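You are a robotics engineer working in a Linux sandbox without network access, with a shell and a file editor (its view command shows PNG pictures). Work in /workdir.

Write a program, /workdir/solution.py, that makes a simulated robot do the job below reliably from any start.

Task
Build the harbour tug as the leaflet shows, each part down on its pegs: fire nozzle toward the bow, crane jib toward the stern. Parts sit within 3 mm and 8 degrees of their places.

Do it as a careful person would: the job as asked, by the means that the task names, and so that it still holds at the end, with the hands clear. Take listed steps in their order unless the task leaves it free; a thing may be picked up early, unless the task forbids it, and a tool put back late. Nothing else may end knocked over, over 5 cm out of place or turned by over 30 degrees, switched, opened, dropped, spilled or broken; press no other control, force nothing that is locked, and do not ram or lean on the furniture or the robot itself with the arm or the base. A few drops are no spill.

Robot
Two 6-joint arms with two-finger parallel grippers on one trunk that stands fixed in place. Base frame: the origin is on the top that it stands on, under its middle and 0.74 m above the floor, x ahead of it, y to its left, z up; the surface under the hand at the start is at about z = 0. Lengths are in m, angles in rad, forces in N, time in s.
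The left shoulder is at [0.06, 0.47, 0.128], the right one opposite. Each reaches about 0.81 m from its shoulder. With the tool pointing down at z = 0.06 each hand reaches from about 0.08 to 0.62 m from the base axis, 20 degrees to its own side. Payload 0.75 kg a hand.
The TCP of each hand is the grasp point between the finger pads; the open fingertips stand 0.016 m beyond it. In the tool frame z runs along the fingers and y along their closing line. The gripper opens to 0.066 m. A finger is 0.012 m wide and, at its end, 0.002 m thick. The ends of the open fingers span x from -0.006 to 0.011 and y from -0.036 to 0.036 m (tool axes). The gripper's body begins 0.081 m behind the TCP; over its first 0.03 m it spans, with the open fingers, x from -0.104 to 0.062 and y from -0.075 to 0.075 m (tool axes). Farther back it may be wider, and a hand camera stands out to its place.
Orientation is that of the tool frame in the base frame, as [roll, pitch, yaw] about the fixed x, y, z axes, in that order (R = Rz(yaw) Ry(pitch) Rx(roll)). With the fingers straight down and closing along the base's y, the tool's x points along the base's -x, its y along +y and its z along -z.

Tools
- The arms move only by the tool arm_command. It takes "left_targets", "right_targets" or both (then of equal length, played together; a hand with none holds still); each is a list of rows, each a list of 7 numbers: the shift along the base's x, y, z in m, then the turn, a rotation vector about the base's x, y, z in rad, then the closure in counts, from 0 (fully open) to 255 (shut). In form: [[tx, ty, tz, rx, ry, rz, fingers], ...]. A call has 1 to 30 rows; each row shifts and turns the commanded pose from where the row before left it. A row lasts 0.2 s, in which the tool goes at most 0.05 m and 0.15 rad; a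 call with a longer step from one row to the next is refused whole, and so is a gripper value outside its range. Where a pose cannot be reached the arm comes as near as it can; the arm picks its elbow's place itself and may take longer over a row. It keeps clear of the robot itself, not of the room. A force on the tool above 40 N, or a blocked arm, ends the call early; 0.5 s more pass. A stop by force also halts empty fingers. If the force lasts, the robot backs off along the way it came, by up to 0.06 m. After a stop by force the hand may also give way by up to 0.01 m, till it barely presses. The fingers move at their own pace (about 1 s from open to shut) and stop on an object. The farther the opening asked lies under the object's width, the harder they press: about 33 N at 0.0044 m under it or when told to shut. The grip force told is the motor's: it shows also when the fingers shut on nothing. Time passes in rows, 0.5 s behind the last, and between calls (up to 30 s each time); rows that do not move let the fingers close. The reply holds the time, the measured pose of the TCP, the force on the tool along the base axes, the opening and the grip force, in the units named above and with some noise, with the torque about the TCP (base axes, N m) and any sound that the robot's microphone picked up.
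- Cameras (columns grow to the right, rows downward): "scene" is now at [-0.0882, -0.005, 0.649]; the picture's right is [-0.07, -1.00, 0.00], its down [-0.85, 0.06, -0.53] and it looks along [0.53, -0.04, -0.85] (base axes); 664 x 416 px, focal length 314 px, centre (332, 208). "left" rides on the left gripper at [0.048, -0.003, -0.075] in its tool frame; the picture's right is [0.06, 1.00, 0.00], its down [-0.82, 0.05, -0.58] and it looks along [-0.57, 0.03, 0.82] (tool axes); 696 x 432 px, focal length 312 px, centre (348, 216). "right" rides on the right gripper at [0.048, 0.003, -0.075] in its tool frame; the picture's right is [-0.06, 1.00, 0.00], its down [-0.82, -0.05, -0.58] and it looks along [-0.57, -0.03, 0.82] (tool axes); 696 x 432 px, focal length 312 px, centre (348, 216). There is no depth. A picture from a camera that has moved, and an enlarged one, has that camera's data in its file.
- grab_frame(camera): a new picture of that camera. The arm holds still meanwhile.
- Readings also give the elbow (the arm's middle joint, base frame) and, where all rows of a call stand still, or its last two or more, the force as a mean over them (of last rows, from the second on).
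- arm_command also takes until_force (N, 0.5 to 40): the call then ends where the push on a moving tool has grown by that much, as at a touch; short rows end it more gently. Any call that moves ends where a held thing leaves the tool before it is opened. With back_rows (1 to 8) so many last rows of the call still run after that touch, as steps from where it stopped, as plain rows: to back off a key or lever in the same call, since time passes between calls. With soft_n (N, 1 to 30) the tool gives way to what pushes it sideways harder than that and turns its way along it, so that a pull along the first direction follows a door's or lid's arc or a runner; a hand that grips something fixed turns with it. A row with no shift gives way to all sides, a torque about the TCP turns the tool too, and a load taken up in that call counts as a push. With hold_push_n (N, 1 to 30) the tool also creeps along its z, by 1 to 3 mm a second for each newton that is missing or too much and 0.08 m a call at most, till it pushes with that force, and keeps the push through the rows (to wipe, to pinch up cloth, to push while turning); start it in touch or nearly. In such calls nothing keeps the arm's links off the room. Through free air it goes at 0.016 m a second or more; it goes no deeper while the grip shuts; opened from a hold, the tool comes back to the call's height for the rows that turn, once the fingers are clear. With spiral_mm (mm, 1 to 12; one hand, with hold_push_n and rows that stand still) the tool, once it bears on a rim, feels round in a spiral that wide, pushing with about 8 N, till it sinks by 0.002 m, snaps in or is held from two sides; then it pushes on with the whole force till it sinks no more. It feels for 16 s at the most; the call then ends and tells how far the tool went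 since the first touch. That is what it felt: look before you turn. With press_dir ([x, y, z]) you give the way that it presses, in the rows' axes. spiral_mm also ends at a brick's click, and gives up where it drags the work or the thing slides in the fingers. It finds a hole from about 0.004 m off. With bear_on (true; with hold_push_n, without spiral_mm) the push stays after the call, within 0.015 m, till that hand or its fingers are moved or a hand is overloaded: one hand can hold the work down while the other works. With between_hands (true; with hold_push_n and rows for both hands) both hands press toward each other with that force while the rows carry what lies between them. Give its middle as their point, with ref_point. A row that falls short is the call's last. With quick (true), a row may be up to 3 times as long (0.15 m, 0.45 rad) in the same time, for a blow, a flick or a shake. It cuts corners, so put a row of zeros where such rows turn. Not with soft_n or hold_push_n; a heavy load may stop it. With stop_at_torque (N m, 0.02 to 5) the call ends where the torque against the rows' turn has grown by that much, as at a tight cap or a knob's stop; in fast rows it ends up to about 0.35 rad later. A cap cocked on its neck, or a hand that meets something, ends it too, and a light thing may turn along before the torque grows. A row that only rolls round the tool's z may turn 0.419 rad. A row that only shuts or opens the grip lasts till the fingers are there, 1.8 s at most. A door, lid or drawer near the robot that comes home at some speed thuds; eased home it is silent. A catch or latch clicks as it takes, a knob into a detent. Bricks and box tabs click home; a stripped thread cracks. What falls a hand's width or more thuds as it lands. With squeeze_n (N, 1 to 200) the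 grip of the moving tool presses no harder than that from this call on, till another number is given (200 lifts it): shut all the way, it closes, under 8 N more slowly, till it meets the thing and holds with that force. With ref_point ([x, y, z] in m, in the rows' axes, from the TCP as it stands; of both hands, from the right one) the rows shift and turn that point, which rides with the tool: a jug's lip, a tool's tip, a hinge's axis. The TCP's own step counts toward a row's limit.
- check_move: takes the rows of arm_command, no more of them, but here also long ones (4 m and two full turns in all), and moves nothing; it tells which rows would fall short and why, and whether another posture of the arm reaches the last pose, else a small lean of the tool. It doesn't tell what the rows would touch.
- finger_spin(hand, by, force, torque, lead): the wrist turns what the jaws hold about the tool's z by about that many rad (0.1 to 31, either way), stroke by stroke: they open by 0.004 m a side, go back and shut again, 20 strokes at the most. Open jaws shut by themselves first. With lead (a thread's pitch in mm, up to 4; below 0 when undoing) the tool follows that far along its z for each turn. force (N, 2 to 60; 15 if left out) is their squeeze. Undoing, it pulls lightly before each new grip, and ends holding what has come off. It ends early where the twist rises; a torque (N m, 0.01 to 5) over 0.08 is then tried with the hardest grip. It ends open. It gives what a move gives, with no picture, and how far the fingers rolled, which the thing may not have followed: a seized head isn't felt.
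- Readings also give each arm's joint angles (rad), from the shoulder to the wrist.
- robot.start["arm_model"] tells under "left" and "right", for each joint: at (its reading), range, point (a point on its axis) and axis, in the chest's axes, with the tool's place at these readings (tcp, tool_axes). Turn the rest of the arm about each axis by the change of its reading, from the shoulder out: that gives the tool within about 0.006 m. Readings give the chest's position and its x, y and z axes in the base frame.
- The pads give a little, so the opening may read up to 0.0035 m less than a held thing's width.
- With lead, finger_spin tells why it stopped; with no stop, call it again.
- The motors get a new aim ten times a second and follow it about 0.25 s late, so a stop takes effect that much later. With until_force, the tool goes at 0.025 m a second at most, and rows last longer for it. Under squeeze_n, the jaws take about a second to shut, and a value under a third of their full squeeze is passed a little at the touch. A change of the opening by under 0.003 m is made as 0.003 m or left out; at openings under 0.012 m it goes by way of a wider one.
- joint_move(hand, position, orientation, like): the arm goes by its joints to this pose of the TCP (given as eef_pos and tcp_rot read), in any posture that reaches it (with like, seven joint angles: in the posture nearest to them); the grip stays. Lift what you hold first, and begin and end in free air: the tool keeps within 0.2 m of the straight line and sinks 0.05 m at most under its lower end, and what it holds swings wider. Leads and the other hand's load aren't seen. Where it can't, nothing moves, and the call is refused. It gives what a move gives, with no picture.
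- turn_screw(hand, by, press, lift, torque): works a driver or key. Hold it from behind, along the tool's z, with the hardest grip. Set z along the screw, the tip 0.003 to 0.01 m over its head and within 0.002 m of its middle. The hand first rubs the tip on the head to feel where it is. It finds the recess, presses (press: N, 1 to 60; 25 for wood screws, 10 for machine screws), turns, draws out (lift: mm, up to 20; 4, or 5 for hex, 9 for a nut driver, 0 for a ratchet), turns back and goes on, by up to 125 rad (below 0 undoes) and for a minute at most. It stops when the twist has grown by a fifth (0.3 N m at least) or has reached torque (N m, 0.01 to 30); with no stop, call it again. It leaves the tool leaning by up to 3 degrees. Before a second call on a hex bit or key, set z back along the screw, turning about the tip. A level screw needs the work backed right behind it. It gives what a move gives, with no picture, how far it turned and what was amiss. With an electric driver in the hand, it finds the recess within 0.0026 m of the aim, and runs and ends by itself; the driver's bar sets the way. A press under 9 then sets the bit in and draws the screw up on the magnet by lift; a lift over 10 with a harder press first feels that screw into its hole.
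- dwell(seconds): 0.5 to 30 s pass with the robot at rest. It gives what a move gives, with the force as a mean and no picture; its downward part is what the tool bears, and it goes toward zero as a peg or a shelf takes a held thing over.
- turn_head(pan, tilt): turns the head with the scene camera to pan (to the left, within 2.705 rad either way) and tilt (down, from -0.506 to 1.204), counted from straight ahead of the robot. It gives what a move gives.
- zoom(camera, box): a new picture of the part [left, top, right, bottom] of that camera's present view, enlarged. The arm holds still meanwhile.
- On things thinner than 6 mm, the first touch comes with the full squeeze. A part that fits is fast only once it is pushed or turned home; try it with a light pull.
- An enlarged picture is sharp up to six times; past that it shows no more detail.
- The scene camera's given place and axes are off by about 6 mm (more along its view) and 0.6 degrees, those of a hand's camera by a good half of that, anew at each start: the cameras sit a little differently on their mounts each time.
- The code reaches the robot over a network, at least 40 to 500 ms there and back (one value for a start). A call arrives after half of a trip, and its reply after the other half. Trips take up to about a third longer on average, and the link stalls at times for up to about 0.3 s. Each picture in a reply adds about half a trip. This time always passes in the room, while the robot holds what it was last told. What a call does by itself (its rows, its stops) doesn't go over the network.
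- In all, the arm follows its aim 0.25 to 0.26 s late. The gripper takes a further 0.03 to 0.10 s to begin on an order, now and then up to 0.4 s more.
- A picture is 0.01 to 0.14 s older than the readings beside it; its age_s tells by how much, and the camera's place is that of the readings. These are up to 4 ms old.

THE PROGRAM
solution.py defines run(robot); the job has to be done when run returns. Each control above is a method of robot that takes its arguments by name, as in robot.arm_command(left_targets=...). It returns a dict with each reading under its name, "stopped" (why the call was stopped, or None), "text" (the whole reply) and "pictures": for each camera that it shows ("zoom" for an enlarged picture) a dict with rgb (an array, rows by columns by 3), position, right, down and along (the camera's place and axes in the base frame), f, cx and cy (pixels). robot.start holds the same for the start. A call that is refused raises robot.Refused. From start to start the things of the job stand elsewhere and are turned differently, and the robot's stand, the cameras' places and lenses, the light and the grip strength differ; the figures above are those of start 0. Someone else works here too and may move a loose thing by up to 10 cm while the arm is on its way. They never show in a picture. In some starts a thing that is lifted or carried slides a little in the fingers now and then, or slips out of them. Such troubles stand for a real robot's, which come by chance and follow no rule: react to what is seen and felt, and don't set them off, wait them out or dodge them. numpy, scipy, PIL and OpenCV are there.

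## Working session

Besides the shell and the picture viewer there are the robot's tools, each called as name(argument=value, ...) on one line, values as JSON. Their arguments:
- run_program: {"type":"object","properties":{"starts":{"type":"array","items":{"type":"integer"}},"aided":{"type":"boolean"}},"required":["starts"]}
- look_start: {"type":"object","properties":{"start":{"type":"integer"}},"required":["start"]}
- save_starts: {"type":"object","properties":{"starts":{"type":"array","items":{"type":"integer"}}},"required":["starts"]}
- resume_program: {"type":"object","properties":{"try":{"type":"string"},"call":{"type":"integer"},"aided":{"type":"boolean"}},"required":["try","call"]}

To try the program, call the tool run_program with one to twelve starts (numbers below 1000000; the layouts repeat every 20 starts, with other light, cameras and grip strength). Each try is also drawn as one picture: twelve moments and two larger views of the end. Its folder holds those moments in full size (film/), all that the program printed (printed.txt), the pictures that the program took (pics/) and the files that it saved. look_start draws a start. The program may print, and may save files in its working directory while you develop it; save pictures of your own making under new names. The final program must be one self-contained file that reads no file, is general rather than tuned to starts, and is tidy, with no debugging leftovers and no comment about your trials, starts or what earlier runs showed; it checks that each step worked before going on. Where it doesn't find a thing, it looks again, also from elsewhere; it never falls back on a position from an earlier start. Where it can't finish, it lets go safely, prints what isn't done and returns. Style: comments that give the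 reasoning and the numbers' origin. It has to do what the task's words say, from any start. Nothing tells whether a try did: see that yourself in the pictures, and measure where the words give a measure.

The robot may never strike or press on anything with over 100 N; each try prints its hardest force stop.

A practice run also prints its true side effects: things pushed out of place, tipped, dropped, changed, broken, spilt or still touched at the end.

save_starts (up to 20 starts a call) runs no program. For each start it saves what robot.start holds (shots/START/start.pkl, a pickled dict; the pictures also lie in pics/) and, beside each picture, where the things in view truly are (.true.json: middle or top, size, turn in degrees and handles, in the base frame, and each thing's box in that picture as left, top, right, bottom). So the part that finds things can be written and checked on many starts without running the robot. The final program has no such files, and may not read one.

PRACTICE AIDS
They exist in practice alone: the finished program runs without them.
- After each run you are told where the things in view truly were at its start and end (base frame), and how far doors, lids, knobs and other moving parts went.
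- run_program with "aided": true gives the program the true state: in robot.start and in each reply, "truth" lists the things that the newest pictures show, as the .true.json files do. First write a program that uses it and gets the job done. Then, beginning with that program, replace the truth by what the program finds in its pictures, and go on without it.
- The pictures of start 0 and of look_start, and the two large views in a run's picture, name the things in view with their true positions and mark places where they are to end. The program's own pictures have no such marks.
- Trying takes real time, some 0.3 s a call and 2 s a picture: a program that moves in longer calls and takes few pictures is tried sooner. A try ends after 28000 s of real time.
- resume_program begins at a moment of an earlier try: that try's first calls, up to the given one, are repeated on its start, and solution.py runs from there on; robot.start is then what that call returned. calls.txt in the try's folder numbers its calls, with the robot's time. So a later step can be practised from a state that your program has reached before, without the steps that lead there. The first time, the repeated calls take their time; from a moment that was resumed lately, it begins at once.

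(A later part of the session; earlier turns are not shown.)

```bash
cd /workdir && ls && wc -l src/*.py && cat build.sh && cat solution.py && cat src/60_look.py
```

```text
__pycache__
build.sh
dev
final.py
fits
looks
old019
old023_src
old024_src
pics
py
rooms
runs
shots
solution.py
src
start0
tools
tug.py
    32 src/00_head.py
   275 src/10_geometry.py
    13 src/20_paint.py
   229 src/25_kit.py
   154 src/30_vision.py
    93 src/35_fit.py
    58 src/36_scan.py
   231 src/37_survey.py
   318 src/40_arm.py
    64 src/45_gauge.py
   140 src/50_room.py
   175 src/55_plan.py
   291 src/60_look.py
   264 src/70_build.py
  2337 total
#!/bin/bash
# tug.py: development build (lines marked #D are switched on); final.py: the same without them
cd /workdir
cat src/*.py | sed -E 's/^( *)#D /\1/' > tug.py
cat src/*.py | grep -vE '^ *#D ' > final.py
import sys; sys.path[:0]=['/workdir','/workdir/dev']
from drive import run
# --------------------------------------------------------------------------
# Looking: for the hull, for loose parts, and at what a hand is doing.
# --------------------------------------------------------------------------

class Lookout:
    PANS = (0.3, -0.45)    # between them, the head sees the whole table
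    SURE = 0.5             # the least quality of a fit that is believed
    PLAIN = 0.68           # and of one that leaves no doubt which side of a part is up

    def __init__(self, room, head):
        self.room, self.gauge, self.head = room, room.gauge, head
        self.lost_hull = False
        self.phantoms = []    # parts that were sighted, but weren't there at a close look

    def covers(self, eye, things):
        """What a camera has before it, as (shape, pose in its frame)."""
        return eye.covers() + [(shape, inverse(eye.camera) @ T) for shape, T, *_ in things]

    def tug(self, eye, pictures, things=()):
        """Fits the tug to pictures, a wide one first, and lets the gauge learn. Gives its pose."""
        shape, covers = self.room.tug(), self.covers(eye, things)
        # An unusual posture may put the camera 3 mm off, and the hull may have been pushed.
        # In dim light even the right fit is poor; it counts once a wide search finds no better.
        for slack, least in ((0.3, 0.55), (1.5, 0.47)):
            expected = guess, doubt, _ = self.gauge.expect(eye, slack)
            start, reach = guess, 2.5 * math.sqrt(np.trace(doubt[:3, :3]))
            if reach > 3:
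                swing = math.ceil(2.5 * math.sqrt(doubt[5, 5]) / DEG)
                poses = [guess @ upright(0, 0, 0, yaw * DEG) for yaw in range(-swing, swing + 1)]
                starts = [T for _, T, _ in slide(shape, pictures[0], poses, min(reach, 60), 1.0, covers)[:3]]
                # From one start, a fit may catch the rail but the wrong sides of the pegs.
                start = max((Fit(shape, pictures[:1], guess, doubt, covers, T, rough)
                             for T in [guess, *starts] for rough in (2, 6)), key=by_quality).T
            fit = Fit(shape, pictures, guess, doubt, covers, start)
            miss = untwist(inverse(guess) @ fit.T)
            #D note('   tug', eye.name, 'q', fit.quality, 'reach', reach, 'maha', miss @ np.linalg.solve(doubt, miss), tw(inverse(guess) @ fit.T))
            # A fit that is six standard deviations off has caught on something else.
            if fit.quality > least and miss @ np.linalg.solve(doubt, miss) < 6 ** 2:
                self.gauge.learn(expected, fit)
                self.lost_hull = False
                return eye.camera @ fit.T
            self.gauge.loosen(8, 3)
        self.lost_hull = True
        raise Mishap(f"the {eye.name} camera doesn't find the tug")

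    def find_hull(self):
        """Finds the hull anew with the head."""
        head, known = self.head, self.gauge.place.copy()
        self.room.park_both()
        for pan in (-0.1, *self.PANS):
            head.turn(pan)
            poses = [self.gauge.hull, *scan_for_hull(head.wide, head.camera)]
            # The hull's edges score 0.55 or more in its place, and under 0.45 elsewhere.
            scores = [slide(self.room.tug(), head.wide, [inverse(head.camera) @ T @ upright(0, 0, 0, yaw * DEG)
                                                         for yaw in range(-4, 5, 2)], 20, 1.0)[0][0] for T in poses]
            hull = poses[np.argmax(scores)]
            #D note('scan hull', np.sort(scores)[-4:], tw(hull))
            if max(scores) > 0.4:
                self.gauge.place[:] = *hull[:3, 3], yaw_of(hull)
                self.gauge.loosen(8, 3)
                with contextlib.suppress(Mishap):
                    self.tug(head, [head.wide, head.zoom(carry(hull, HULL.corners))])
                    return
                self.gauge.place[:] = known
        raise Mishap("the hull is not to be seen")

    def calibrate(self, arm):
        """Looks at the hull from five postures that are as unlike as can be."""
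        arm.grip(FULL_GAP)
        views, rolls = [], (0, 1.4, -1.4, 2.6, -2.6)
        for back, lean, roll, along in itertools.product((150, 80), (0, 25), rolls, (0, -70, 70, -130, 130)):
            target = carry(self.gauge.hull, (along, 0, 0))
            heading = math.atan2(*(target - arm.shoulder)[1::-1])
            T = upright(*target, heading) @ twist((0, 0, 0, 0, -lean * DEG, 0)) @ upright(0, 0, back, roll) @ DOWN
            # As yet, the fingertips may be 25 mm from where they are read.
            if arm.strain(T) < 1 and self.room.clearance(arm, T, FULL_GAP) > 30:
                views.append(T)
        joints = np.array([arm.joints_for(T) for T in views]).reshape(-1, 6) * (2, 2, 2, 1, 1, 0.4)
        unlike, seen = np.full(len(views), math.inf), 0
        for _ in range(min(len(views), 9)):
            k = unlike.argmax()
            unlike = np.minimum(unlike, np.linalg.norm(joints - joints[k], axis=1))
            if seen < 5 and self.room.go(arm, views[k]):
                arm.knows_mount = arm.knows_mount or arm.find_fingers()
                with contextlib.suppress(Mishap):
                    if arm.knows_mount:
                        self.tug(arm, [arm.shoot()])
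                        seen += 1
        #D note('calibrated', arm.name, seen, len(views), arm.errors[:6] / DEG, arm.errors[6:9], arm.errors[9:] / DEG, tw(inverse(arm.lens) @ arm.mount))
        if seen < 3:
            raise Mishap(f"the {arm.name} hand gets too few views of the hull")

    def find_furniture(self):
        """Finds the leaflets and the wall; what isn't found keeps its cautious place."""
        self.room.park_both()
        cards = []
        for pan in self.PANS:
            self.head.turn(pan)
            cards += scan_for_cards(self.head.wide, self.head.camera)
        self.room.cards = self.room.cards if len(cards) < 2 else []
        for _, card in sorted(cards, key=lambda item: -item[0]):
            if all(abs(card[1, 3] - other[1, 3]) > 0.9 * CARD_WIDTH for other in self.room.cards):
                self.room.cards.append(card)
        y, score = scan_for_wall(self.head.wide, self.head.camera)
        if score > 0.6:
            self.room.wall = y
        #D note('cards', [(round(s, 2), T[:2, 3].round()) for s, T in cards], 'wall', y, score)

    def wanted(self):
        return collections.Counter(step.name for step in LEAFLET if step not in self.room.built)

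    def candidates(self, name):
        """The loose parts of a name that were seen best, no more than are yet to be built in."""
        parts = [part for part in self.room.loose if part.name == name and part.quality]
        return sorted(parts, key=by_quality, reverse=True)[:self.wanted()[name]]

    def missing(self):
        """The names of the parts that are yet to be built in and whose place isn't known."""
        return [name for name, count in self.wanted().items() if len(self.candidates(name)) < count]

    def distrust(self, part):
        """Has a part looked for anew; what has twice proved wrong is passed over."""
        part.quality = 0
        self.phantoms.append(part)

    def in_view(self, eye, camera, points):
        """Which points a camera at this pose would see well, with a part's room round them."""
        seen = carry(inverse(camera), points)
        things = self.room.fixtures() + [thing for arm in self.room.arms if arm is not eye for thing in arm.body()]
        shown = eye.wide.inside(eye.wide.project(seen), 25) & (np.linalg.norm(seen, axis=1) < eye.RANGE)
        covers = eye.covers() + [(shape, inverse(camera) @ T) for shape, T, *_ in things]
        shown[shown] = ~hidden_by(covers, seen[shown], 6)
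        return shown

    def survey(self, eye, cells, unseen, fallen):
        """Searches the unseen cells that a camera has in view, and marks them as seen."""
        shown = self.in_view(eye, eye.camera, cells) & (unseen > 0)
        if not shown.any():
            return
        points = (cells[shown, None] + grid((-40, 0, 40), (-40, 0, 40), 0)).reshape(-1, 3)
        things = self.room.fixtures() + [thing for arm in self.room.arms if arm is not eye for thing in arm.body()]
        picture = eye.mosaic(points, eye.TIMES)
        survey = Survey(picture, eye.camera, self.covers(eye, things))
        self.register(survey.parts(self.wanted()))
        # A keener search takes long, so it is kept for the last few.
        if len(self.missing()) <= 3:
            self.register(survey.parts(self.missing(), faint=True, fallen=fallen))
        # Where something shows that wasn't made out, a closer look is worth more.
        unseen[shown] *= np.where(survey.unexplained(cells[shown]), 3 if eye is self.head else 0.2, 0)

    def register(self, sightings):
        """Takes up what a camera has sighted. Of two parts in one place, the better seen is kept."""
        #D note('survey', [(s.name, s.pose[:2, 3].round().tolist(), round(tilt_of(s.pose) / DEG), round(float(s.quality), 2)) for s in sightings])
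        for sighting in sightings:
            part = Part(sighting.name, sighting.pose, sighting.quality)
            rivals = [other for other in self.room.loose if other.meets(part)]
            printed = any(CARD.distance(carry(inverse(card), [part.middle]))[0] < 0 for card in self.room.cards)
            disproved = sum(other.name == part.name and other.meets(part) for other in self.phantoms) >= 2
            outdone = any(other.name != part.name and other.quality > part.quality for other in rivals)
            if not (printed or disproved or outdone):
                part.quality = max(other.quality for other in [part, *rivals])
                self.room.loose = [other for other in self.room.loose if other not in rivals] + [part]

    def search(self, near=None):
        """Looks for the missing parts: with the head, then with the hands where it can't see.

        One that was lost `near` a place may have fallen over. The others are
        taken to stand, as things of other jobs may look like a part's side.
        """
        room, fallen = self.room, near is not None
        cells = grid(*(range(low + 20, high, 20) for low, high in zip(*TABLE)), 10)
        cells = cells[cells[:, 1] > room.wall]
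        # Someone may have moved a part by 100 mm; a dropped one may roll on.
        for radius in (math.inf,) if near is None else (150, math.inf):
            unseen = 1.0 * (np.linalg.norm((cells - (0 if near is None else near))[:, :2], axis=1) < radius)
            for arm in room.arms:
                if radius < math.inf and not arm.parked_at(arm.tool):
                    self.survey(arm, cells, unseen, fallen)
            for pan in self.PANS:
                if self.missing():
                    room.park_both()
                    self.head.turn(pan)
                    self.survey(self.head, cells, unseen, fallen)
            views = self.vantages(cells) if self.missing() else []
            for _ in range(12):
                if not self.missing():
                    return
                arm, T, shown = view = max(views, key=lambda view: unseen @ view[2])
                #D note('next view', arm.name, tw(T), float(unseen @ shown), self.missing())
                if unseen @ shown < 1:
                    break
                views = [other for other in views if other is not view]
                if room.go(arm, T, FULL_GAP):
                    self.survey(arm, cells, unseen, fallen)
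        # It may have been the close looks that were wrong.
        self.phantoms.clear()

    def vantages(self, cells):
        """Poses from which a hand may search, as (arm, pose, the cells that it would see)."""
        views, headings, rolls = [], range(-125, 126, 25), (0, 1.4, -1.4, 2.8)
        for arm, heading, reach, roll in itertools.product(self.room.arms, headings, (200, 340, 480), rolls):
            T = upright(*arm.shoulder[:2], 0, heading * DEG) @ upright(reach, 0, 210, roll) @ DOWN
            if arm.reaches(T) and self.room.clearance(arm, T, FULL_GAP) > 22:
                views.append((arm, T, self.in_view(arm, T @ arm.mount, cells)))
        return views

    def measure(self, arm, picture, part, T):
        """The fit of a loose part that is expected at a pose (true frame)."""
        poses = [inverse(arm.camera) @ swivelled(T, yaw * DEG) for yaw in (0, -3, 3, -6, 6)]
        return locate(SHAPES[part.name], picture, poses, level_spread(T, (8, 8, 2.5), (0.8, 0.8, 10)), 12,
                      self.covers(arm, self.room.things(part)))

    def loose_part(self, arm, part):
        """Measures a part from close by, and its neighbours. Says whether it is there."""
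        wide = arm.shoot()
        round_part = SHAPES[part.name].corners[:, None] + grid((-12, 12), (-12, 12), 0)
        zoom = arm.zoom(carry(part.pose, round_part.reshape(-1, 3)), 1)
        fit = self.measure(arm, zoom, part, part.pose)
        #D note('   part', part.name, 'q', fit.quality, tw(inverse(part.pose) @ arm.camera @ fit.T), 'z', (arm.camera @ fit.T)[2, 3])
        if fit.quality < self.PLAIN or not stands(part.pose):
            survey = Survey(wide, arm.camera, self.covers(arm, self.room.things(part)))
            for stance in stances(part.name):
                sighting = survey.sight(part.name, stance, part.middle[:2], 20)
                other = self.measure(arm, zoom, part, sighting.pose) if sighting.quality > self.SURE else fit
                #D note('    stance', round(tilt_of(stance) / DEG), sighting.quality, sighting.paint, sighting.quality > self.SURE, other.quality, tw(sighting.pose))
                if other.quality > max(fit.quality + 0.06, 0.62):
                    fit = other
        if fit.quality < self.SURE:
            self.room.loose.remove(part)
            self.distrust(part)
            return False
        part.pose = arm.camera @ fit.T
        for other in self.room.loose:
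            if other is not part and np.linalg.norm(other.middle - part.middle) < 130:
                fit = self.measure(arm, wide, other, other.pose)
                #D note('    other', other.name, 'q', fit.quality, tw(inverse(other.pose) @ arm.camera @ fit.T))
                if fit.quality > self.SURE:
                    other.pose = arm.camera @ fit.T
        return True

    def load(self, arm, picture=None):
        """Measures how a part sits in the fingers.

        It is looked for where it was. If it fits worse there than it did, it
        may have slid or swung between the pads, or else be held askew.
        """
        shape, held = SHAPES[arm.load.name], arm.load.pose
        view, covers, into_part = inverse(arm.mount), arm.covers(loaded=False), adjoint(inverse(held) @ PADS)
        snug, swung, askew = (into_part @ doubt @ into_part.T for doubt in (
            spread((0.7, 0.4, 0.7), (0.8, 1.5, 1)), spread((8, 0.5, 8), (1.5, 10, 2)), spread(6, 10)))
        picture = picture or arm.zoom(carry(arm.tool @ held, shape.corners), 1.5)
        fit = locate(shape, picture, [view @ held], snug, 1, covers)
        #D note('   load q', fit.quality, tw(inverse(PADS) @ arm.mount @ fit.T @ inverse(held) @ PADS))
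        # The fingers may catch a tall part again, far above their first hold.
        shifts = [depth * unit(PADS[:3, 3] - arm.mount[:3, 3]) for depth in (-5, 0, 5, 10)]
        shifts += [-drop * held[:3, 2] for drop in np.arange(12, shape.high[2] - 5, 6)]
        for swings, yaws, doubt in ((range(-70, 71, 5), [0], swung), ((0, -12, 12), range(-60, 61, 6), askew)):
            if fit.quality > max(self.SURE, arm.load_quality - 0.08):
                break
            poses = [view @ PADS @ twist((0, 0, 0, 0, swing * DEG, 0)) @ inverse(PADS)
                     @ pose(shift) @ held @ upright(0, 0, 0, yaw * DEG)
                     for shift, swing, yaw in itertools.product(shifts, swings, yaws)]
            rough = locate(shape, arm.shoot(), poses, doubt, 20, covers).T
            close = Fit(shape, [arm.zoom(carry(arm.camera @ rough, shape.corners), 1.5)], rough, doubt, covers)
            #D note('   load q', close.quality, tw(inverse(PADS) @ arm.mount @ close.T @ inverse(held) @ PADS))
            if close.quality > fit.quality + 0.04:
                fit = close
        if fit.quality < self.SURE:
            raise Mishap(f"the {arm.load.name} is not to be seen in the fingers")
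        arm.load.pose, arm.load_quality = arm.mount @ fit.T, fit.quality

    def seat(self, arm, step, pictures, things=()):
        """Where a step's part belongs (true frame), from a wide and a close picture."""
        self.gauge.loosen(0.5, 0.2)
        hull = self.tug(arm, pictures, things)
        if step.support != "hull":
            # The support has 0.3 mm of play on its own pegs.
            support = hull @ self.room.built[STEP_OF[step.support]]
            fit = self.built_part(arm, pictures[1], step.support, support, spread(0.3, 0.5), things)
            #D note('   support q', fit.quality, fit.length, tw(inverse(support) @ arm.camera @ fit.T))
            if fit.quality > self.SURE:
                return arm.camera @ fit.T @ pose(step.place)
        return hull @ self.room.seat(step)

    def built_part(self, eye, picture, name, T, doubt, things=()):
        """The fit of a part of the tug that is expected at a pose (true frame)."""
        others = [thing for thing in self.room.fixtures()[2:] if np.linalg.norm((thing[1] - T)[:3, 3]) > 4]
        covers = self.covers(eye, [*others, *things])
        return locate(SHAPES[name], picture, [inverse(eye.camera) @ T], doubt, 1.5, covers)
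```

```bash
cd /workdir && cat src/70_build.py
```

```text
# --------------------------------------------------------------------------
# Building.
# --------------------------------------------------------------------------

class Builder:
    TRIES = 10    # at a step, before it is given up

    def __init__(self, robot):
        self.arms = [Arm(robot, side) for side in ("left", "right")]
        head = Head(robot)
        self.gauge = Gauge(*self.arms, head)
        self.room = Room(self.gauge, self.arms)
        self.planner, self.look = Planner(self.room), Lookout(self.room, head)
        self.refused, self.upset, self.lost_near = robot.Refused, False, None

    def do(self, step):
        """Brings a step's part onto its pegs, by way of a stopover or two if need be."""
        for _ in range(3):
            self.advance(step)
            if step in self.room.built:
                return
        raise Impasse(f"the {step.name} comes no nearer to its place")

    def advance(self, step):
        """Brings a step's part onto its pegs, or to a place from where that can be done."""
        if step.name in self.look.missing():
            self.look.search(self.lost_near)
        parts = self.look.candidates(step.name)
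        if not parts:
            raise Impasse(f"the {step.name} is nowhere to be seen")
        # Of two alike, one that sits badly on the tug comes first.
        parts = [part for part in parts if part.pose[2, 3] > DECK_HEIGHT / 2] or parts
        finishes = self.planner.finishes(step, but=parts[0])
        for pick in itertools.islice(self.planner.choices(parts, finishes), 40):
            arm, hold = pick.arm, pick.hold
            T = pick.part.pose @ pick.turn @ hold.tool
            if self.room.go(arm, T @ LOOK, min(FULL_GAP, hold.width + TO_TAKE), [T]):
                break
        else:
            self.lost_near = parts[0].middle
            for part in parts:
                self.look.distrust(part)
            raise Impasse(f"no hand can take the {step.name}")
        #D note('PICK', step.name, arm.name, 'cost', pick.cost, 'direct', pick.direct, 'width', hold.width, 'lean', tilt_of(hold.tool @ DOWN) / DEG, 'at', tw(pick.part.pose), 'q', arm.joints_for(T))
        try:
            self.take(pick)
            if pick.direct:
                self.build_in(arm, step)
            else:
                self.set_down(arm, finishes)
        except Mishap:
            self.planner.blame(pick)
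            raise

    def take(self, pick):
        """Grips a part that the hand is looking at, and lifts it."""
        arm, part, hold = pick.arm, pick.part, pick.hold
        part.pose = planned = part.pose @ pick.turn
        self.lost_near = part.middle
        if not self.look.loose_part(arm, part):
            raise Mishap(f"the {part.name} is no longer there")
        if apart(planned, part.pose, 20, 20):
            raise Mishap(f"the {part.name} doesn't lie as it seemed to")
        T = part.pose @ hold.tool
        if self.room.clearance(arm, raised(T, 1), arm.gap, but=part) < -0.5:
            raise Mishap(f"there is no room to grip the {part.name}")
        arm.move(T @ pose((0, 0, -24)), pace=15)
        # Each move misses by 1 to 2 mm, and the next makes up for what is steady in that.
        for _ in range(4):
            arm.move(T, pace=10)
            miss = np.linalg.norm((arm.tool - T)[:3, 3])
            #D note('   pick miss', (arm.tool - T)[:3, 3])
            if miss < 2.5:
                break
        if miss > 4:
            raise Mishap(f"the {arm.name} hand doesn't get down to the {part.name}")
        arm.grip(0)
        #D note('   grip gap', arm.gap, 'of', hold.width, tw(inverse(T) @ arm.tool))
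        # The pads give by up to 3.5 mm.
        if not (hold.width - 4.5 if hold.shut is None else 8) < arm.gap < hold.width + 1:
            raise Mishap(f"the fingers haven't got the {part.name} by its sides")
        # The fingers centre and square the part; along them it stays where it stood.
        held = inverse(hold.tool if hold.shut is None else hold.shut)
        held[[0, 2], 3] = (inverse(arm.tool) @ part.pose)[[0, 2], 3]
        self.room.loose.remove(part)
        arm.load, arm.load_quality = Part(part.name, held), 0.7
        arm.move(raised(T, 25), pace=8)
        self.look.load(arm)

    def set_down(self, arm, finishes):
        """Stands the held part on the table, where a hand can take it to build it in."""
        name = arm.load.name
        for _ in range(3):
            for T in itertools.islice(self.planner.stopovers(arm, finishes), 20):
                if self.room.go(arm, raised(T, 40), then=[T]):
                    break
            else:
                raise Impasse(f"there is no free place for the {name}")
            #D note('SET DOWN', name, tw(T @ arm.load.pose))
            planned = arm.load.pose
            # A part that can't be made out is set down as it was last seen.
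            with contextlib.suppress(Mishap):
                self.look.load(arm)
            if not apart(planned, arm.load.pose, 8, 6):
                break
        T = raised(T, -carry(T @ arm.load.pose, SHAPES[name].corners)[:, 2].min())
        arm.move(raised(T, 8), pace=10)
        # The table's height is known to 3 mm, and the arm is soft.
        arm.move(raised(T, -3), pace=2.5, touch=True)
        place = arm.tool @ arm.load.pose
        #D note('   down at', tw(place))
        # A part that leans far may fall either way, and is looked for anew.
        self.lost_near = place[:3, 3]
        if stands(place):
            self.room.loose.append(Part(name, upright(*place[:2, 3], 0, yaw_of(place))))
        self.let_go(arm, TO_TAKE)
        arm.move(arm.eased(arm.tool @ LOOK, 0), pace=15)

    def let_go(self, arm, room):
        """Eases the push, opens the fingers by so much and draws them clear of the surface."""
        T = arm.tool
        arm.move(raised(T, 0.5), touch=True)
        arm.load = None
        arm.grip(min(arm.gap + 1 + room, FULL_GAP))
        arm.move(raised(T, 12), pace=6)

    def build_in(self, arm, step):
        """Carries the held part over its pegs, sets it on them and checks it there."""
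        T, turn = self.carry_over(arm, step)
        # The last tries feel about, as the pegs are hidden under the part.
        for nudge in ((0, 0), (0, 0), (0, 1.2), (0, -1.2), (1.2, 0), (-1.2, 0)):
            arm.move(raised(T, HOVER), pace=8)
            seat = self.aim(arm, step) @ turn
            #D note('   aim moved', tw(inverse(T) @ seat @ inverse(arm.load.pose)), 'q', arm.joints_for(T))
            planned, T = T, seat @ inverse(arm.load.pose)
            if (apart(planned, T, 8, 8) or not arm.reaches(T)
                    or self.room.clearance(arm, raised(T, 2), arm.gap + TO_LEAVE - 2) < -0.5):
                T, turn = self.carry_over(arm, step)
            elif self.push_home(arm, seat @ pose((*nudge, 0))):
                break
        else:
            raise Mishap(f"the {step.name} doesn't go onto its pegs")
        self.let_go(arm, TO_LEAVE)
        arm.move(arm.eased(raised(arm.tool, HOVER), 0), pace=10)
        self.check(arm, step)

    def carry_over(self, arm, step):
        """Brings the held part above its pegs. Gives the tool's pose at the seat, and the part's turn."""
        for _, turn in self.planner.seatings(arm, step, inverse(arm.load.pose), arm.gap + 1):
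            T = self.gauge.hull @ self.room.seat(step) @ turn @ inverse(arm.load.pose)
            if self.room.go(arm, arm.eased(raised(T, HOVER + 22), 0), then=[raised(T, HOVER), T]):
                return T, turn
        raise Mishap(f"the {step.name} can't be set in as it is held")

    def aim(self, arm, step):
        """Measures the held part and its seat in the same picture. Gives the seat (true frame)."""
        round_seat = carry(self.gauge.hull @ self.room.seat(step), grid((-30, 30), (-30, 30), 0))
        wide = arm.shoot()
        zoom = arm.zoom(np.vstack([carry(arm.tool @ arm.load.pose, SHAPES[step.name].corners), round_seat]), 1.1)
        self.look.load(arm, zoom)
        return self.look.seat(arm, step, [wide, zoom])

    def push_home(self, arm, seat):
        """Lowers the held part onto its pegs, and says whether it went all the way down.

        The pegs' bevels guide a part that is up to 1.5 mm off, and a move
        misses by about 1 mm. A part that lands on the pegs is tried again.
        """
        T = seat @ inverse(arm.load.pose)
        for _ in range(2):
            for height in (PEG_HEIGHT + 13, PEG_HEIGHT + 5):
                arm.move(raised(T, height), pace=5)
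                #D note('   stage', height, tw(inverse(raised(seat, height)) @ arm.tool @ arm.load.pose))
            # The arm gives by about 1 mm a newton, and a part needs up to 10 N.
            for depth, stuck in ((2, PEG_HEIGHT - 0.5), (3, PEG_HEIGHT - 2), (7, PEG_HEIGHT - 2), (12, 0)):
                arm.move(raised(T, -depth), pace=3, touch=True)
                height = (inverse(seat) @ arm.tool @ arm.load.pose)[2, 3]
                #D note('   pushed', depth, tw(inverse(seat) @ arm.tool @ arm.load.pose))
                if not 0.8 < height < stuck:
                    break
            if height < 2:
                # It may have slid up the fingers instead of down the pegs.
                self.look.load(arm)
                #D note('   seen', tw(inverse(seat) @ arm.tool @ arm.load.pose))
                return (inverse(seat) @ arm.tool @ arm.load.pose)[2, 3] < 2
        return False

    def check(self, arm, step):
        """Looks at a part that has been let go, and notes it as built if it sits in its place."""
        shape, seat = SHAPES[step.name], self.gauge.hull @ self.room.seat(step)
        # Until that is seen, it counts as a loose part, which would be set in anew.
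        part = Part(step.name, seat)
        self.room.loose.append(part)
        pictures = [arm.shoot(), arm.zoom(carry(seat, shape.corners), 1.8)]
        seat = self.look.seat(arm, step, pictures, [(shape, seat)])
        fit = self.look.built_part(arm, pictures[1], step.name, seat, spread((0.5, 0.5, 1.5), (1.5, 1.5, 3)))
        off = inverse(seat) @ arm.camera @ fit.T
        #D note('CHECK', step.name, 'q', fit.quality, tw(off))
        # The task allows 3 mm and 8 degrees.
        if fit.quality < self.look.SURE or apart(off, np.eye(4), 2.5, 6):
            raise Mishap(f"the {step.name} doesn't sit in its place")
        self.room.loose.remove(part)
        yaw = 0 if step.name == "capstan" else yaw_of(off)
        self.room.built[step] = self.room.seat(step) @ upright(*off[:2, 3].clip(-0.3, 0.3), 0, yaw)
        # Once the last of its kind is built in, any further sighting of it was wrong.
        self.room.loose = [other for other in self.room.loose if other.name in self.look.wanted()]

    def recover(self):
        """Frees both hands after a mishap."""
        for arm in self.arms:
            if arm.adrift or arm.load or not arm.parked_at(arm.tool):
                arm.grip(0 if arm.load else min(FULL_GAP, arm.gap + TO_TAKE))
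                if arm.load and arm.gap < 5:
                    self.lost_near, arm.load = arm.tool[:3, 3], None
                    #D note('LOST near', self.lost_near)
                arm.move(arm.eased(raised(arm.tool, 35), 0), pace=8)
                if arm.adrift:
                    arm.anchor()
        if self.look.lost_hull:
            self.look.find_hull()
        for arm in self.arms:
            if arm.load:
                step = next(step for step in LEAFLET if step not in self.room.built)
                self.set_down(arm, self.planner.finishes(step))

    def persist(self, action, *arguments):
        """Repeats an action till it goes through, tidying up after each mishap. Says whether it did."""
        impasses = 0
        for _ in range(self.TRIES):
            try:
                if self.upset:
                    self.recover()
                self.upset = False
                action(*arguments)
                return True
            # The last two come from a fit to a picture that shows nothing of its thing.
            except (Mishap, self.refused, ValueError, IndexError) as mishap:
                #D note('MISHAP', mishap, '' if isinstance(mishap, (Mishap, self.refused)) else __import__('traceback').format_exc())
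                print(f"Setback: {mishap}.")
                self.upset, impasses = True, impasses + isinstance(mishap, Impasse)
                if impasses == 3:
                    break
        return False

    def build(self):
        """Gauges both arms on the hull, finds everything else and follows the leaflet."""
        look = self.look
        stages = [*[(arm.anchor,) for arm in self.arms], (look.find_hull,),
                  *[(look.calibrate, arm) for arm in self.arms],
                  (look.find_hull,), (look.find_furniture,), (look.search,),
                  #D (lambda: keep('room', hull=self.gauge.hull, cards=self.room.cards, wall=self.room.wall, loose=[(p.name, p.pose) for p in self.room.loose], state=self.gauge.state.copy()) or note('missing', look.missing()),),
                  *[(self.do, step) for step in LEAFLET]]
        for stage in stages:
            if not self.persist(*stage):
                break
        look.lost_hull = False
        self.persist(self.room.park_both)


def run(robot):
    builder = Builder(robot)
    builder.build()
    left = [step.name for step in LEAFLET if step not in builder.room.built]
    print("Not built in: " + ", ".join(left) + "." if left else "The tug is built.")
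```

```bash
cd /workdir && cat src/37_survey.py
```

```text
# --------------------------------------------------------------------------
# Finding loose parts: spots that stand out, each tried with every shape.
# --------------------------------------------------------------------------

def tints(rgb):
    """Redness, yellowness and log brightness: shade changes only the last."""
    top = rgb.max(-1) + 10.0
    return np.stack([(rgb[..., 0] - rgb[..., 1]) / top, (rgb[..., 1] - rgb[..., 2]) / top, np.log(top)], -1)


PAINT_TINTS = tints(np.array(list(PAINTS.values()), float)) - (0, 0, math.log(165))


def likeness(seen, paint):
    """0 to 1; casts and shadows shift the hue by about 0.12, the brightness by 0.4."""
    return np.exp(-0.5 * np.sum(((seen - paint) / (0.12, 0.15, 0.4)) ** 2, -1))


def paint_match(shape, T, camera, picture, light, covers):
    """How well the colours inside a shape's outline suit its paints."""
    eye = inverse(T)[:3, 3]
    points, face = shape.surface(eye, 120)
    seen = carry(T, points)
    pixels = picture.project(seen)
    keep = picture.inside(pixels) & ~shape.hides(eye, points) & ~hidden_by(covers, seen, 0.7)
    colours = tints(picture.colours(pixels[None], 0.5)[0]) - (0, 0, light)
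    # Upright faces are darker by 0.4.
    steep = 1 - np.abs(shape.normals[face] @ (camera @ T)[2, :3])
    paints = PAINT_TINTS[shape.paints[face]] - np.outer(steep, (0, 0, 0.4))
    return likeness(colours, paints)[keep].sum() / (keep.sum() + 3)


def standing(shape, camera, T, like):
    """The pose `like`, shifted level until its middle lies in line with that of T (camera frame)."""
    middle, ray = carry(like, shape.middle), camera[:3, :3] @ carry(T, shape.middle)
    return pose(camera[:3, 3] + ray * (middle[2] - camera[2, 3]) / ray[2] - middle) @ like


def distinct(tried, poses, count):
    """The best few of a slide's results that are turned unlike each other."""
    kept = []
    for result in tried:
        if len(kept) < count and all(apart(poses[result[2]], poses[k], math.inf, 16) for _, _, k in kept):
            kept.append(result)
    return kept


@dataclasses.dataclass
class Sighting:
    """A part's pose (true frame), how well its edges and its paints fit, and the mm of edge in view."""

    name: str
    pose: np.ndarray
    quality: float = 0
    paint: float = 0
    length: float = 0

    @property
    def good(self):
        """The right shape has a quality of about 0.7, a wrong one under 0.5, or 0.6 if it may lie anyhow.

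        A face in deep shade is far from its paint, so a very good fit needs less of that.
        """
        return (self.quality > (0.55 if stands(self.pose) else 0.61) and self.length > 5 * SHAPES[self.name].radius
                and self.paint > (0.33 if self.quality < 0.75 else 0.12))


def by_worth(sighting):
    """How much of the picture it explains: a small part may well fit a corner of a large one."""
    return (sighting.quality - 0.45) * sighting.paint * sighting.length


class Survey:
    """Searches a picture for loose parts, leaving out what the known things cover."""

    def __init__(self, picture, camera, covers):
        self.picture, self.camera, self.covers = picture, camera, list(covers)
        half = cv2.resize(picture.rgb, None, fx=0.5, fy=0.5, interpolation=cv2.INTER_AREA)
        self.tints = tints(cv2.GaussianBlur(half.astype(np.float32), (0, 0), 0.8))
        ground = tints(cv2.medianBlur(half, 61).astype(np.float32))
        # At the mat's border, a pixel may be like the ground a little way off.
        # Shadows only darken, so a darker pixel must differ twice as much.
        odd = np.ones(half.shape[:2], bool)
        for shift in ((0, 0), (10, 0), (-10, 0), (0, 10), (0, -10)):
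            step = (self.tints - np.roll(ground, shift, (0, 1))) / np.float32((0.1, 0.1, 0.15))
            step[..., 2] = np.maximum(step[..., 2], -step[..., 2] / 2)
            odd &= np.einsum("ijk,ijk->ij", step, step) > 1
        # The tiles that weren't taken are black.
        self.open = (half.max(2) > 0).astype(np.uint8)
        for v, row in enumerate(self.open):
            depth, places = self.meet(np.c_[np.arange(len(row)), np.full(len(row), v)], 10)
            row &= (depth > 0) & (depth < 1300) & np.all((places > TABLE[0]) & (places < TABLE[1]), 1)
        for shape, T in self.covers:
            self.blot(self.open, shape, T)
        self.light = np.median(ground[..., 2][self.open > 0]) if self.open.any() else 0
        self.odd = cv2.morphologyEx(odd * self.open, cv2.MORPH_OPEN, np.ones((2, 2)))

    def meet(self, cells, height):
        """The depths at which these half-size pixels see a level, and the places there."""
        slopes = (2 * cells + 0.5 - self.picture.centre) / self.picture.f
        rays = slopes @ self.camera[:3, :2].T + self.camera[:3, 2]
        depth = (height - self.camera[2, 3]) / np.minimum(rays[..., 2], -1e-3)
        return depth, self.camera[:2, 3] + depth[..., None] * rays[..., :2]

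    def blot(self, mask, shape, T):
        """Clears a shape's image, and two pixels round it, from a half-size mask."""
        for _, rings in shape.pieces:
            seen = carry(T, rings.reshape(-1, 3))
            seen = seen[seen[:, 2] > 10]
            if len(seen) > 2:
                border = cv2.convexHull((self.picture.project(seen) / 2).round().astype(np.int32))
                cv2.fillConvexPoly(mask, border, 0)
                cv2.polylines(mask, [border], True, 0, 5)

    def spots(self, odd):
        """The cells of each spot in a mask."""
        count, labels = cv2.connectedComponents(cv2.morphologyEx(odd, cv2.MORPH_CLOSE, np.ones((7, 7))))
        cells = np.argwhere(odd)[:, ::-1]
        labels = labels[odd > 0]
        spots = []
        for spot in (cells[labels == k] for k in range(1, count)):
            # A large one may be several things that touch: it is cut into squares of 70 mm at most.
            share = (spot - spot.min(0)) / (np.ptp(spot, axis=0) + 1)
            square = (share * np.ceil(np.ptp(spot, axis=0) * self.pitch(spot) / 70)).astype(int) @ (1, 100)
            spots += [spot[square == k] for k in np.unique(square)]
        return spots

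    def pitch(self, cells):
        """The size in mm of a half-size pixel at a spot."""
        return 2 * self.meet(cells[0], 10)[0] / self.picture.f if len(cells) else 0

    def try_spot(self, cells, names, faint, fallen):
        """Sightings of the named parts at a spot that has their colours.

        It may allow for an upright one that hardly stands out, and for one that has fallen over.
        """
        colours = self.tints[cells[:, 1], cells[:, 0]] - (0, 0, self.light - 0.2)
        area = (likeness(colours[:, None], PAINT_TINTS) > 0.4).sum(0) * self.pitch(cells) ** 2
        centre, radius = cv2.minEnclosingCircle(cells.astype(np.float32))
        for name in names:
            shape = SHAPES[name]
            for stance in stances(name)[:None if fallen else 1]:
                place = self.meet(np.array(centre), carry(stance, shape.middle)[2])[1]
                face = shape.surface(carry(inverse(stance), self.camera[:3, 3] - (*place, 0)), 60)[1]
                # Of a large pale part, only some of the rim may stand out.
                need = np.bincount(shape.paints[face], minlength=len(PAINTS)) / 60 * min(shape.radius, 28) ** 2
                if np.minimum(need, area).sum() < 0.3 * need.sum() and not (faint and stands(stance)):
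                    continue
                yield self.sight(name, stance, place, abs(radius * self.pitch(cells) - shape.radius) + 6)

    def sight(self, name, stance, place, reach):
        """The best sighting of a part that rests so, at any yaw and within a reach (mm) of a place."""
        shape, view, found = SHAPES[name], inverse(self.camera), [Sighting(name, upright(*place, 0) @ stance)]
        whole = math.pi if stands(stance) and name not in ONE_WAY else 2 * math.pi
        # A long part also fits fairly well beside its place, so a fair fit is tried again from there.
        for reach in (reach, 0.7 * shape.radius):
            poses = [upright(*place, 0, yaw) @ stance for yaw in np.arange(0, whole, 2.5 / shape.radius)]
            picture = self.cut_out(carry(poses[0], shape.middle), shape.radius + reach)
            tried = slide(shape, picture, [view @ T for T in poses], reach, max(0.7, shape.radius / 55), self.covers)
            for score, T, k in distinct(tried, poses, 3):
                if score >= max(0.25, 0.75 * tried[0][0]):
                    found.append(self.fit(name, picture, view @ standing(shape, self.camera, T, poses[k]),
                                          level_spread(poses[k], (3, 3, 1), (0.3, 0.3, 5))))
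            best = max(found, key=by_quality)
            place = carry(best.pose, shape.middle)[:2]
            if best.quality < 0.45:
                break
        return best

    def sight_anyhow(self, name, middle, reach):
        """The best sighting of a part that may be caught on something, within a reach (mm) of a point."""
        shape, view = SHAPES[name], inverse(self.camera)
        picture = self.cut_out(middle, shape.radius + reach)

        def turned(T, degrees):
            return T @ pose(shape.middle, Rotation.from_euler("xyz", degrees, True).as_matrix()) @ pose(-shape.middle)

        def refined(T):
            poses = [turned(T, wobble) for wobble in itertools.product((0, -5, 5), repeat=3)]
            _, T, _ = slide(shape, picture, poses, shape.radius / 4, shape.radius / 30)[0]
            return self.fit(name, picture, T, spread(25, 8), shape.radius / 20)

        # The first search is coarse, so all that isn't of the part's main colour is blacked out for it.
        like = likeness(tints(picture.blurred(1)) - (0, 0, self.light - 0.2), PAINT_TINTS[shape.paints[0]])
        plain = picture.with_pixels(np.uint8(picture.rgb * like[..., None]), 0)
        tried = slide(shape, plain, [view @ pose(middle) @ T for T in attitudes(name)], reach, shape.radius / 12)[:500]
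        tried.sort(key=lambda item: -item[0] * paint_match(shape, item[1], self.camera, picture, self.light, []))
        found = sorted((refined(T) for _, T, _ in tried[:60]), key=by_worth)
        # A box fits fairly well the wrong way round, too.
        found += [refined(turned(view @ sighting.pose, flip)) for sighting in found[-3:]
                  for flip in itertools.product((0, 180), [0], range(0, 360, 90))]
        return max(found, key=by_worth)

    def cut_out(self, middle, radius):
        """The part of the picture that shows a ball (true frame), even from aside."""
        seen = carry(inverse(self.camera), [middle])
        return self.picture.crop(self.picture.project(seen), (radius + 4) * 1.3 * self.picture.f / seen[0, 2])

    def fit(self, name, picture, guess, doubt, rough=1.0):
        fit = Fit(SHAPES[name], [picture], guess, doubt, self.covers, rough=rough)
        paint = paint_match(SHAPES[name], fit.T, self.camera, picture, self.light, self.covers)
        return Sighting(name, self.camera @ fit.T, fit.quality, paint, fit.length)

    def parts(self, names, faint=False, fallen=False):
        """Sightings of the named parts. What one leaves of its spot is tried again."""
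        found, waiting = [], self.spots(self.odd)
        while waiting:
            cells = waiting.pop()
            cells = cells[self.odd[cells[:, 1], cells[:, 0]] > 0]
            # The smallest part shows 200 square mm; a lamp of the mast shows 15.
            if len(cells) * self.pitch(cells) ** 2 < (15 if faint else 50):
                continue
            good = [sighting for sighting in self.try_spot(cells, names, faint, fallen) if sighting.good]
            if good:
                best = max(good, key=by_worth)
                found.append(best)
                self.covers.append((SHAPES[best.name], inverse(self.camera) @ best.pose))
                self.blot(self.odd, *self.covers[-1])
                rest = np.zeros_like(self.odd)
                rest[cells[:, 1], cells[:, 0]] = self.odd[cells[:, 1], cells[:, 0]]
                if rest.sum() < len(cells):
                    waiting += self.spots(rest)
        return found

    def unexplained(self, points):
        """Which points (true frame) have something odd about them that wasn't made out."""
        share = cv2.blur(self.odd.astype(np.float32), (17, 17))
        pixels = self.picture.project(carry(inverse(self.camera), points)) / 2
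        return cv2.remap(share, pixels[None].astype(np.float32), None, cv2.INTER_LINEAR)[0] > 0.12
```

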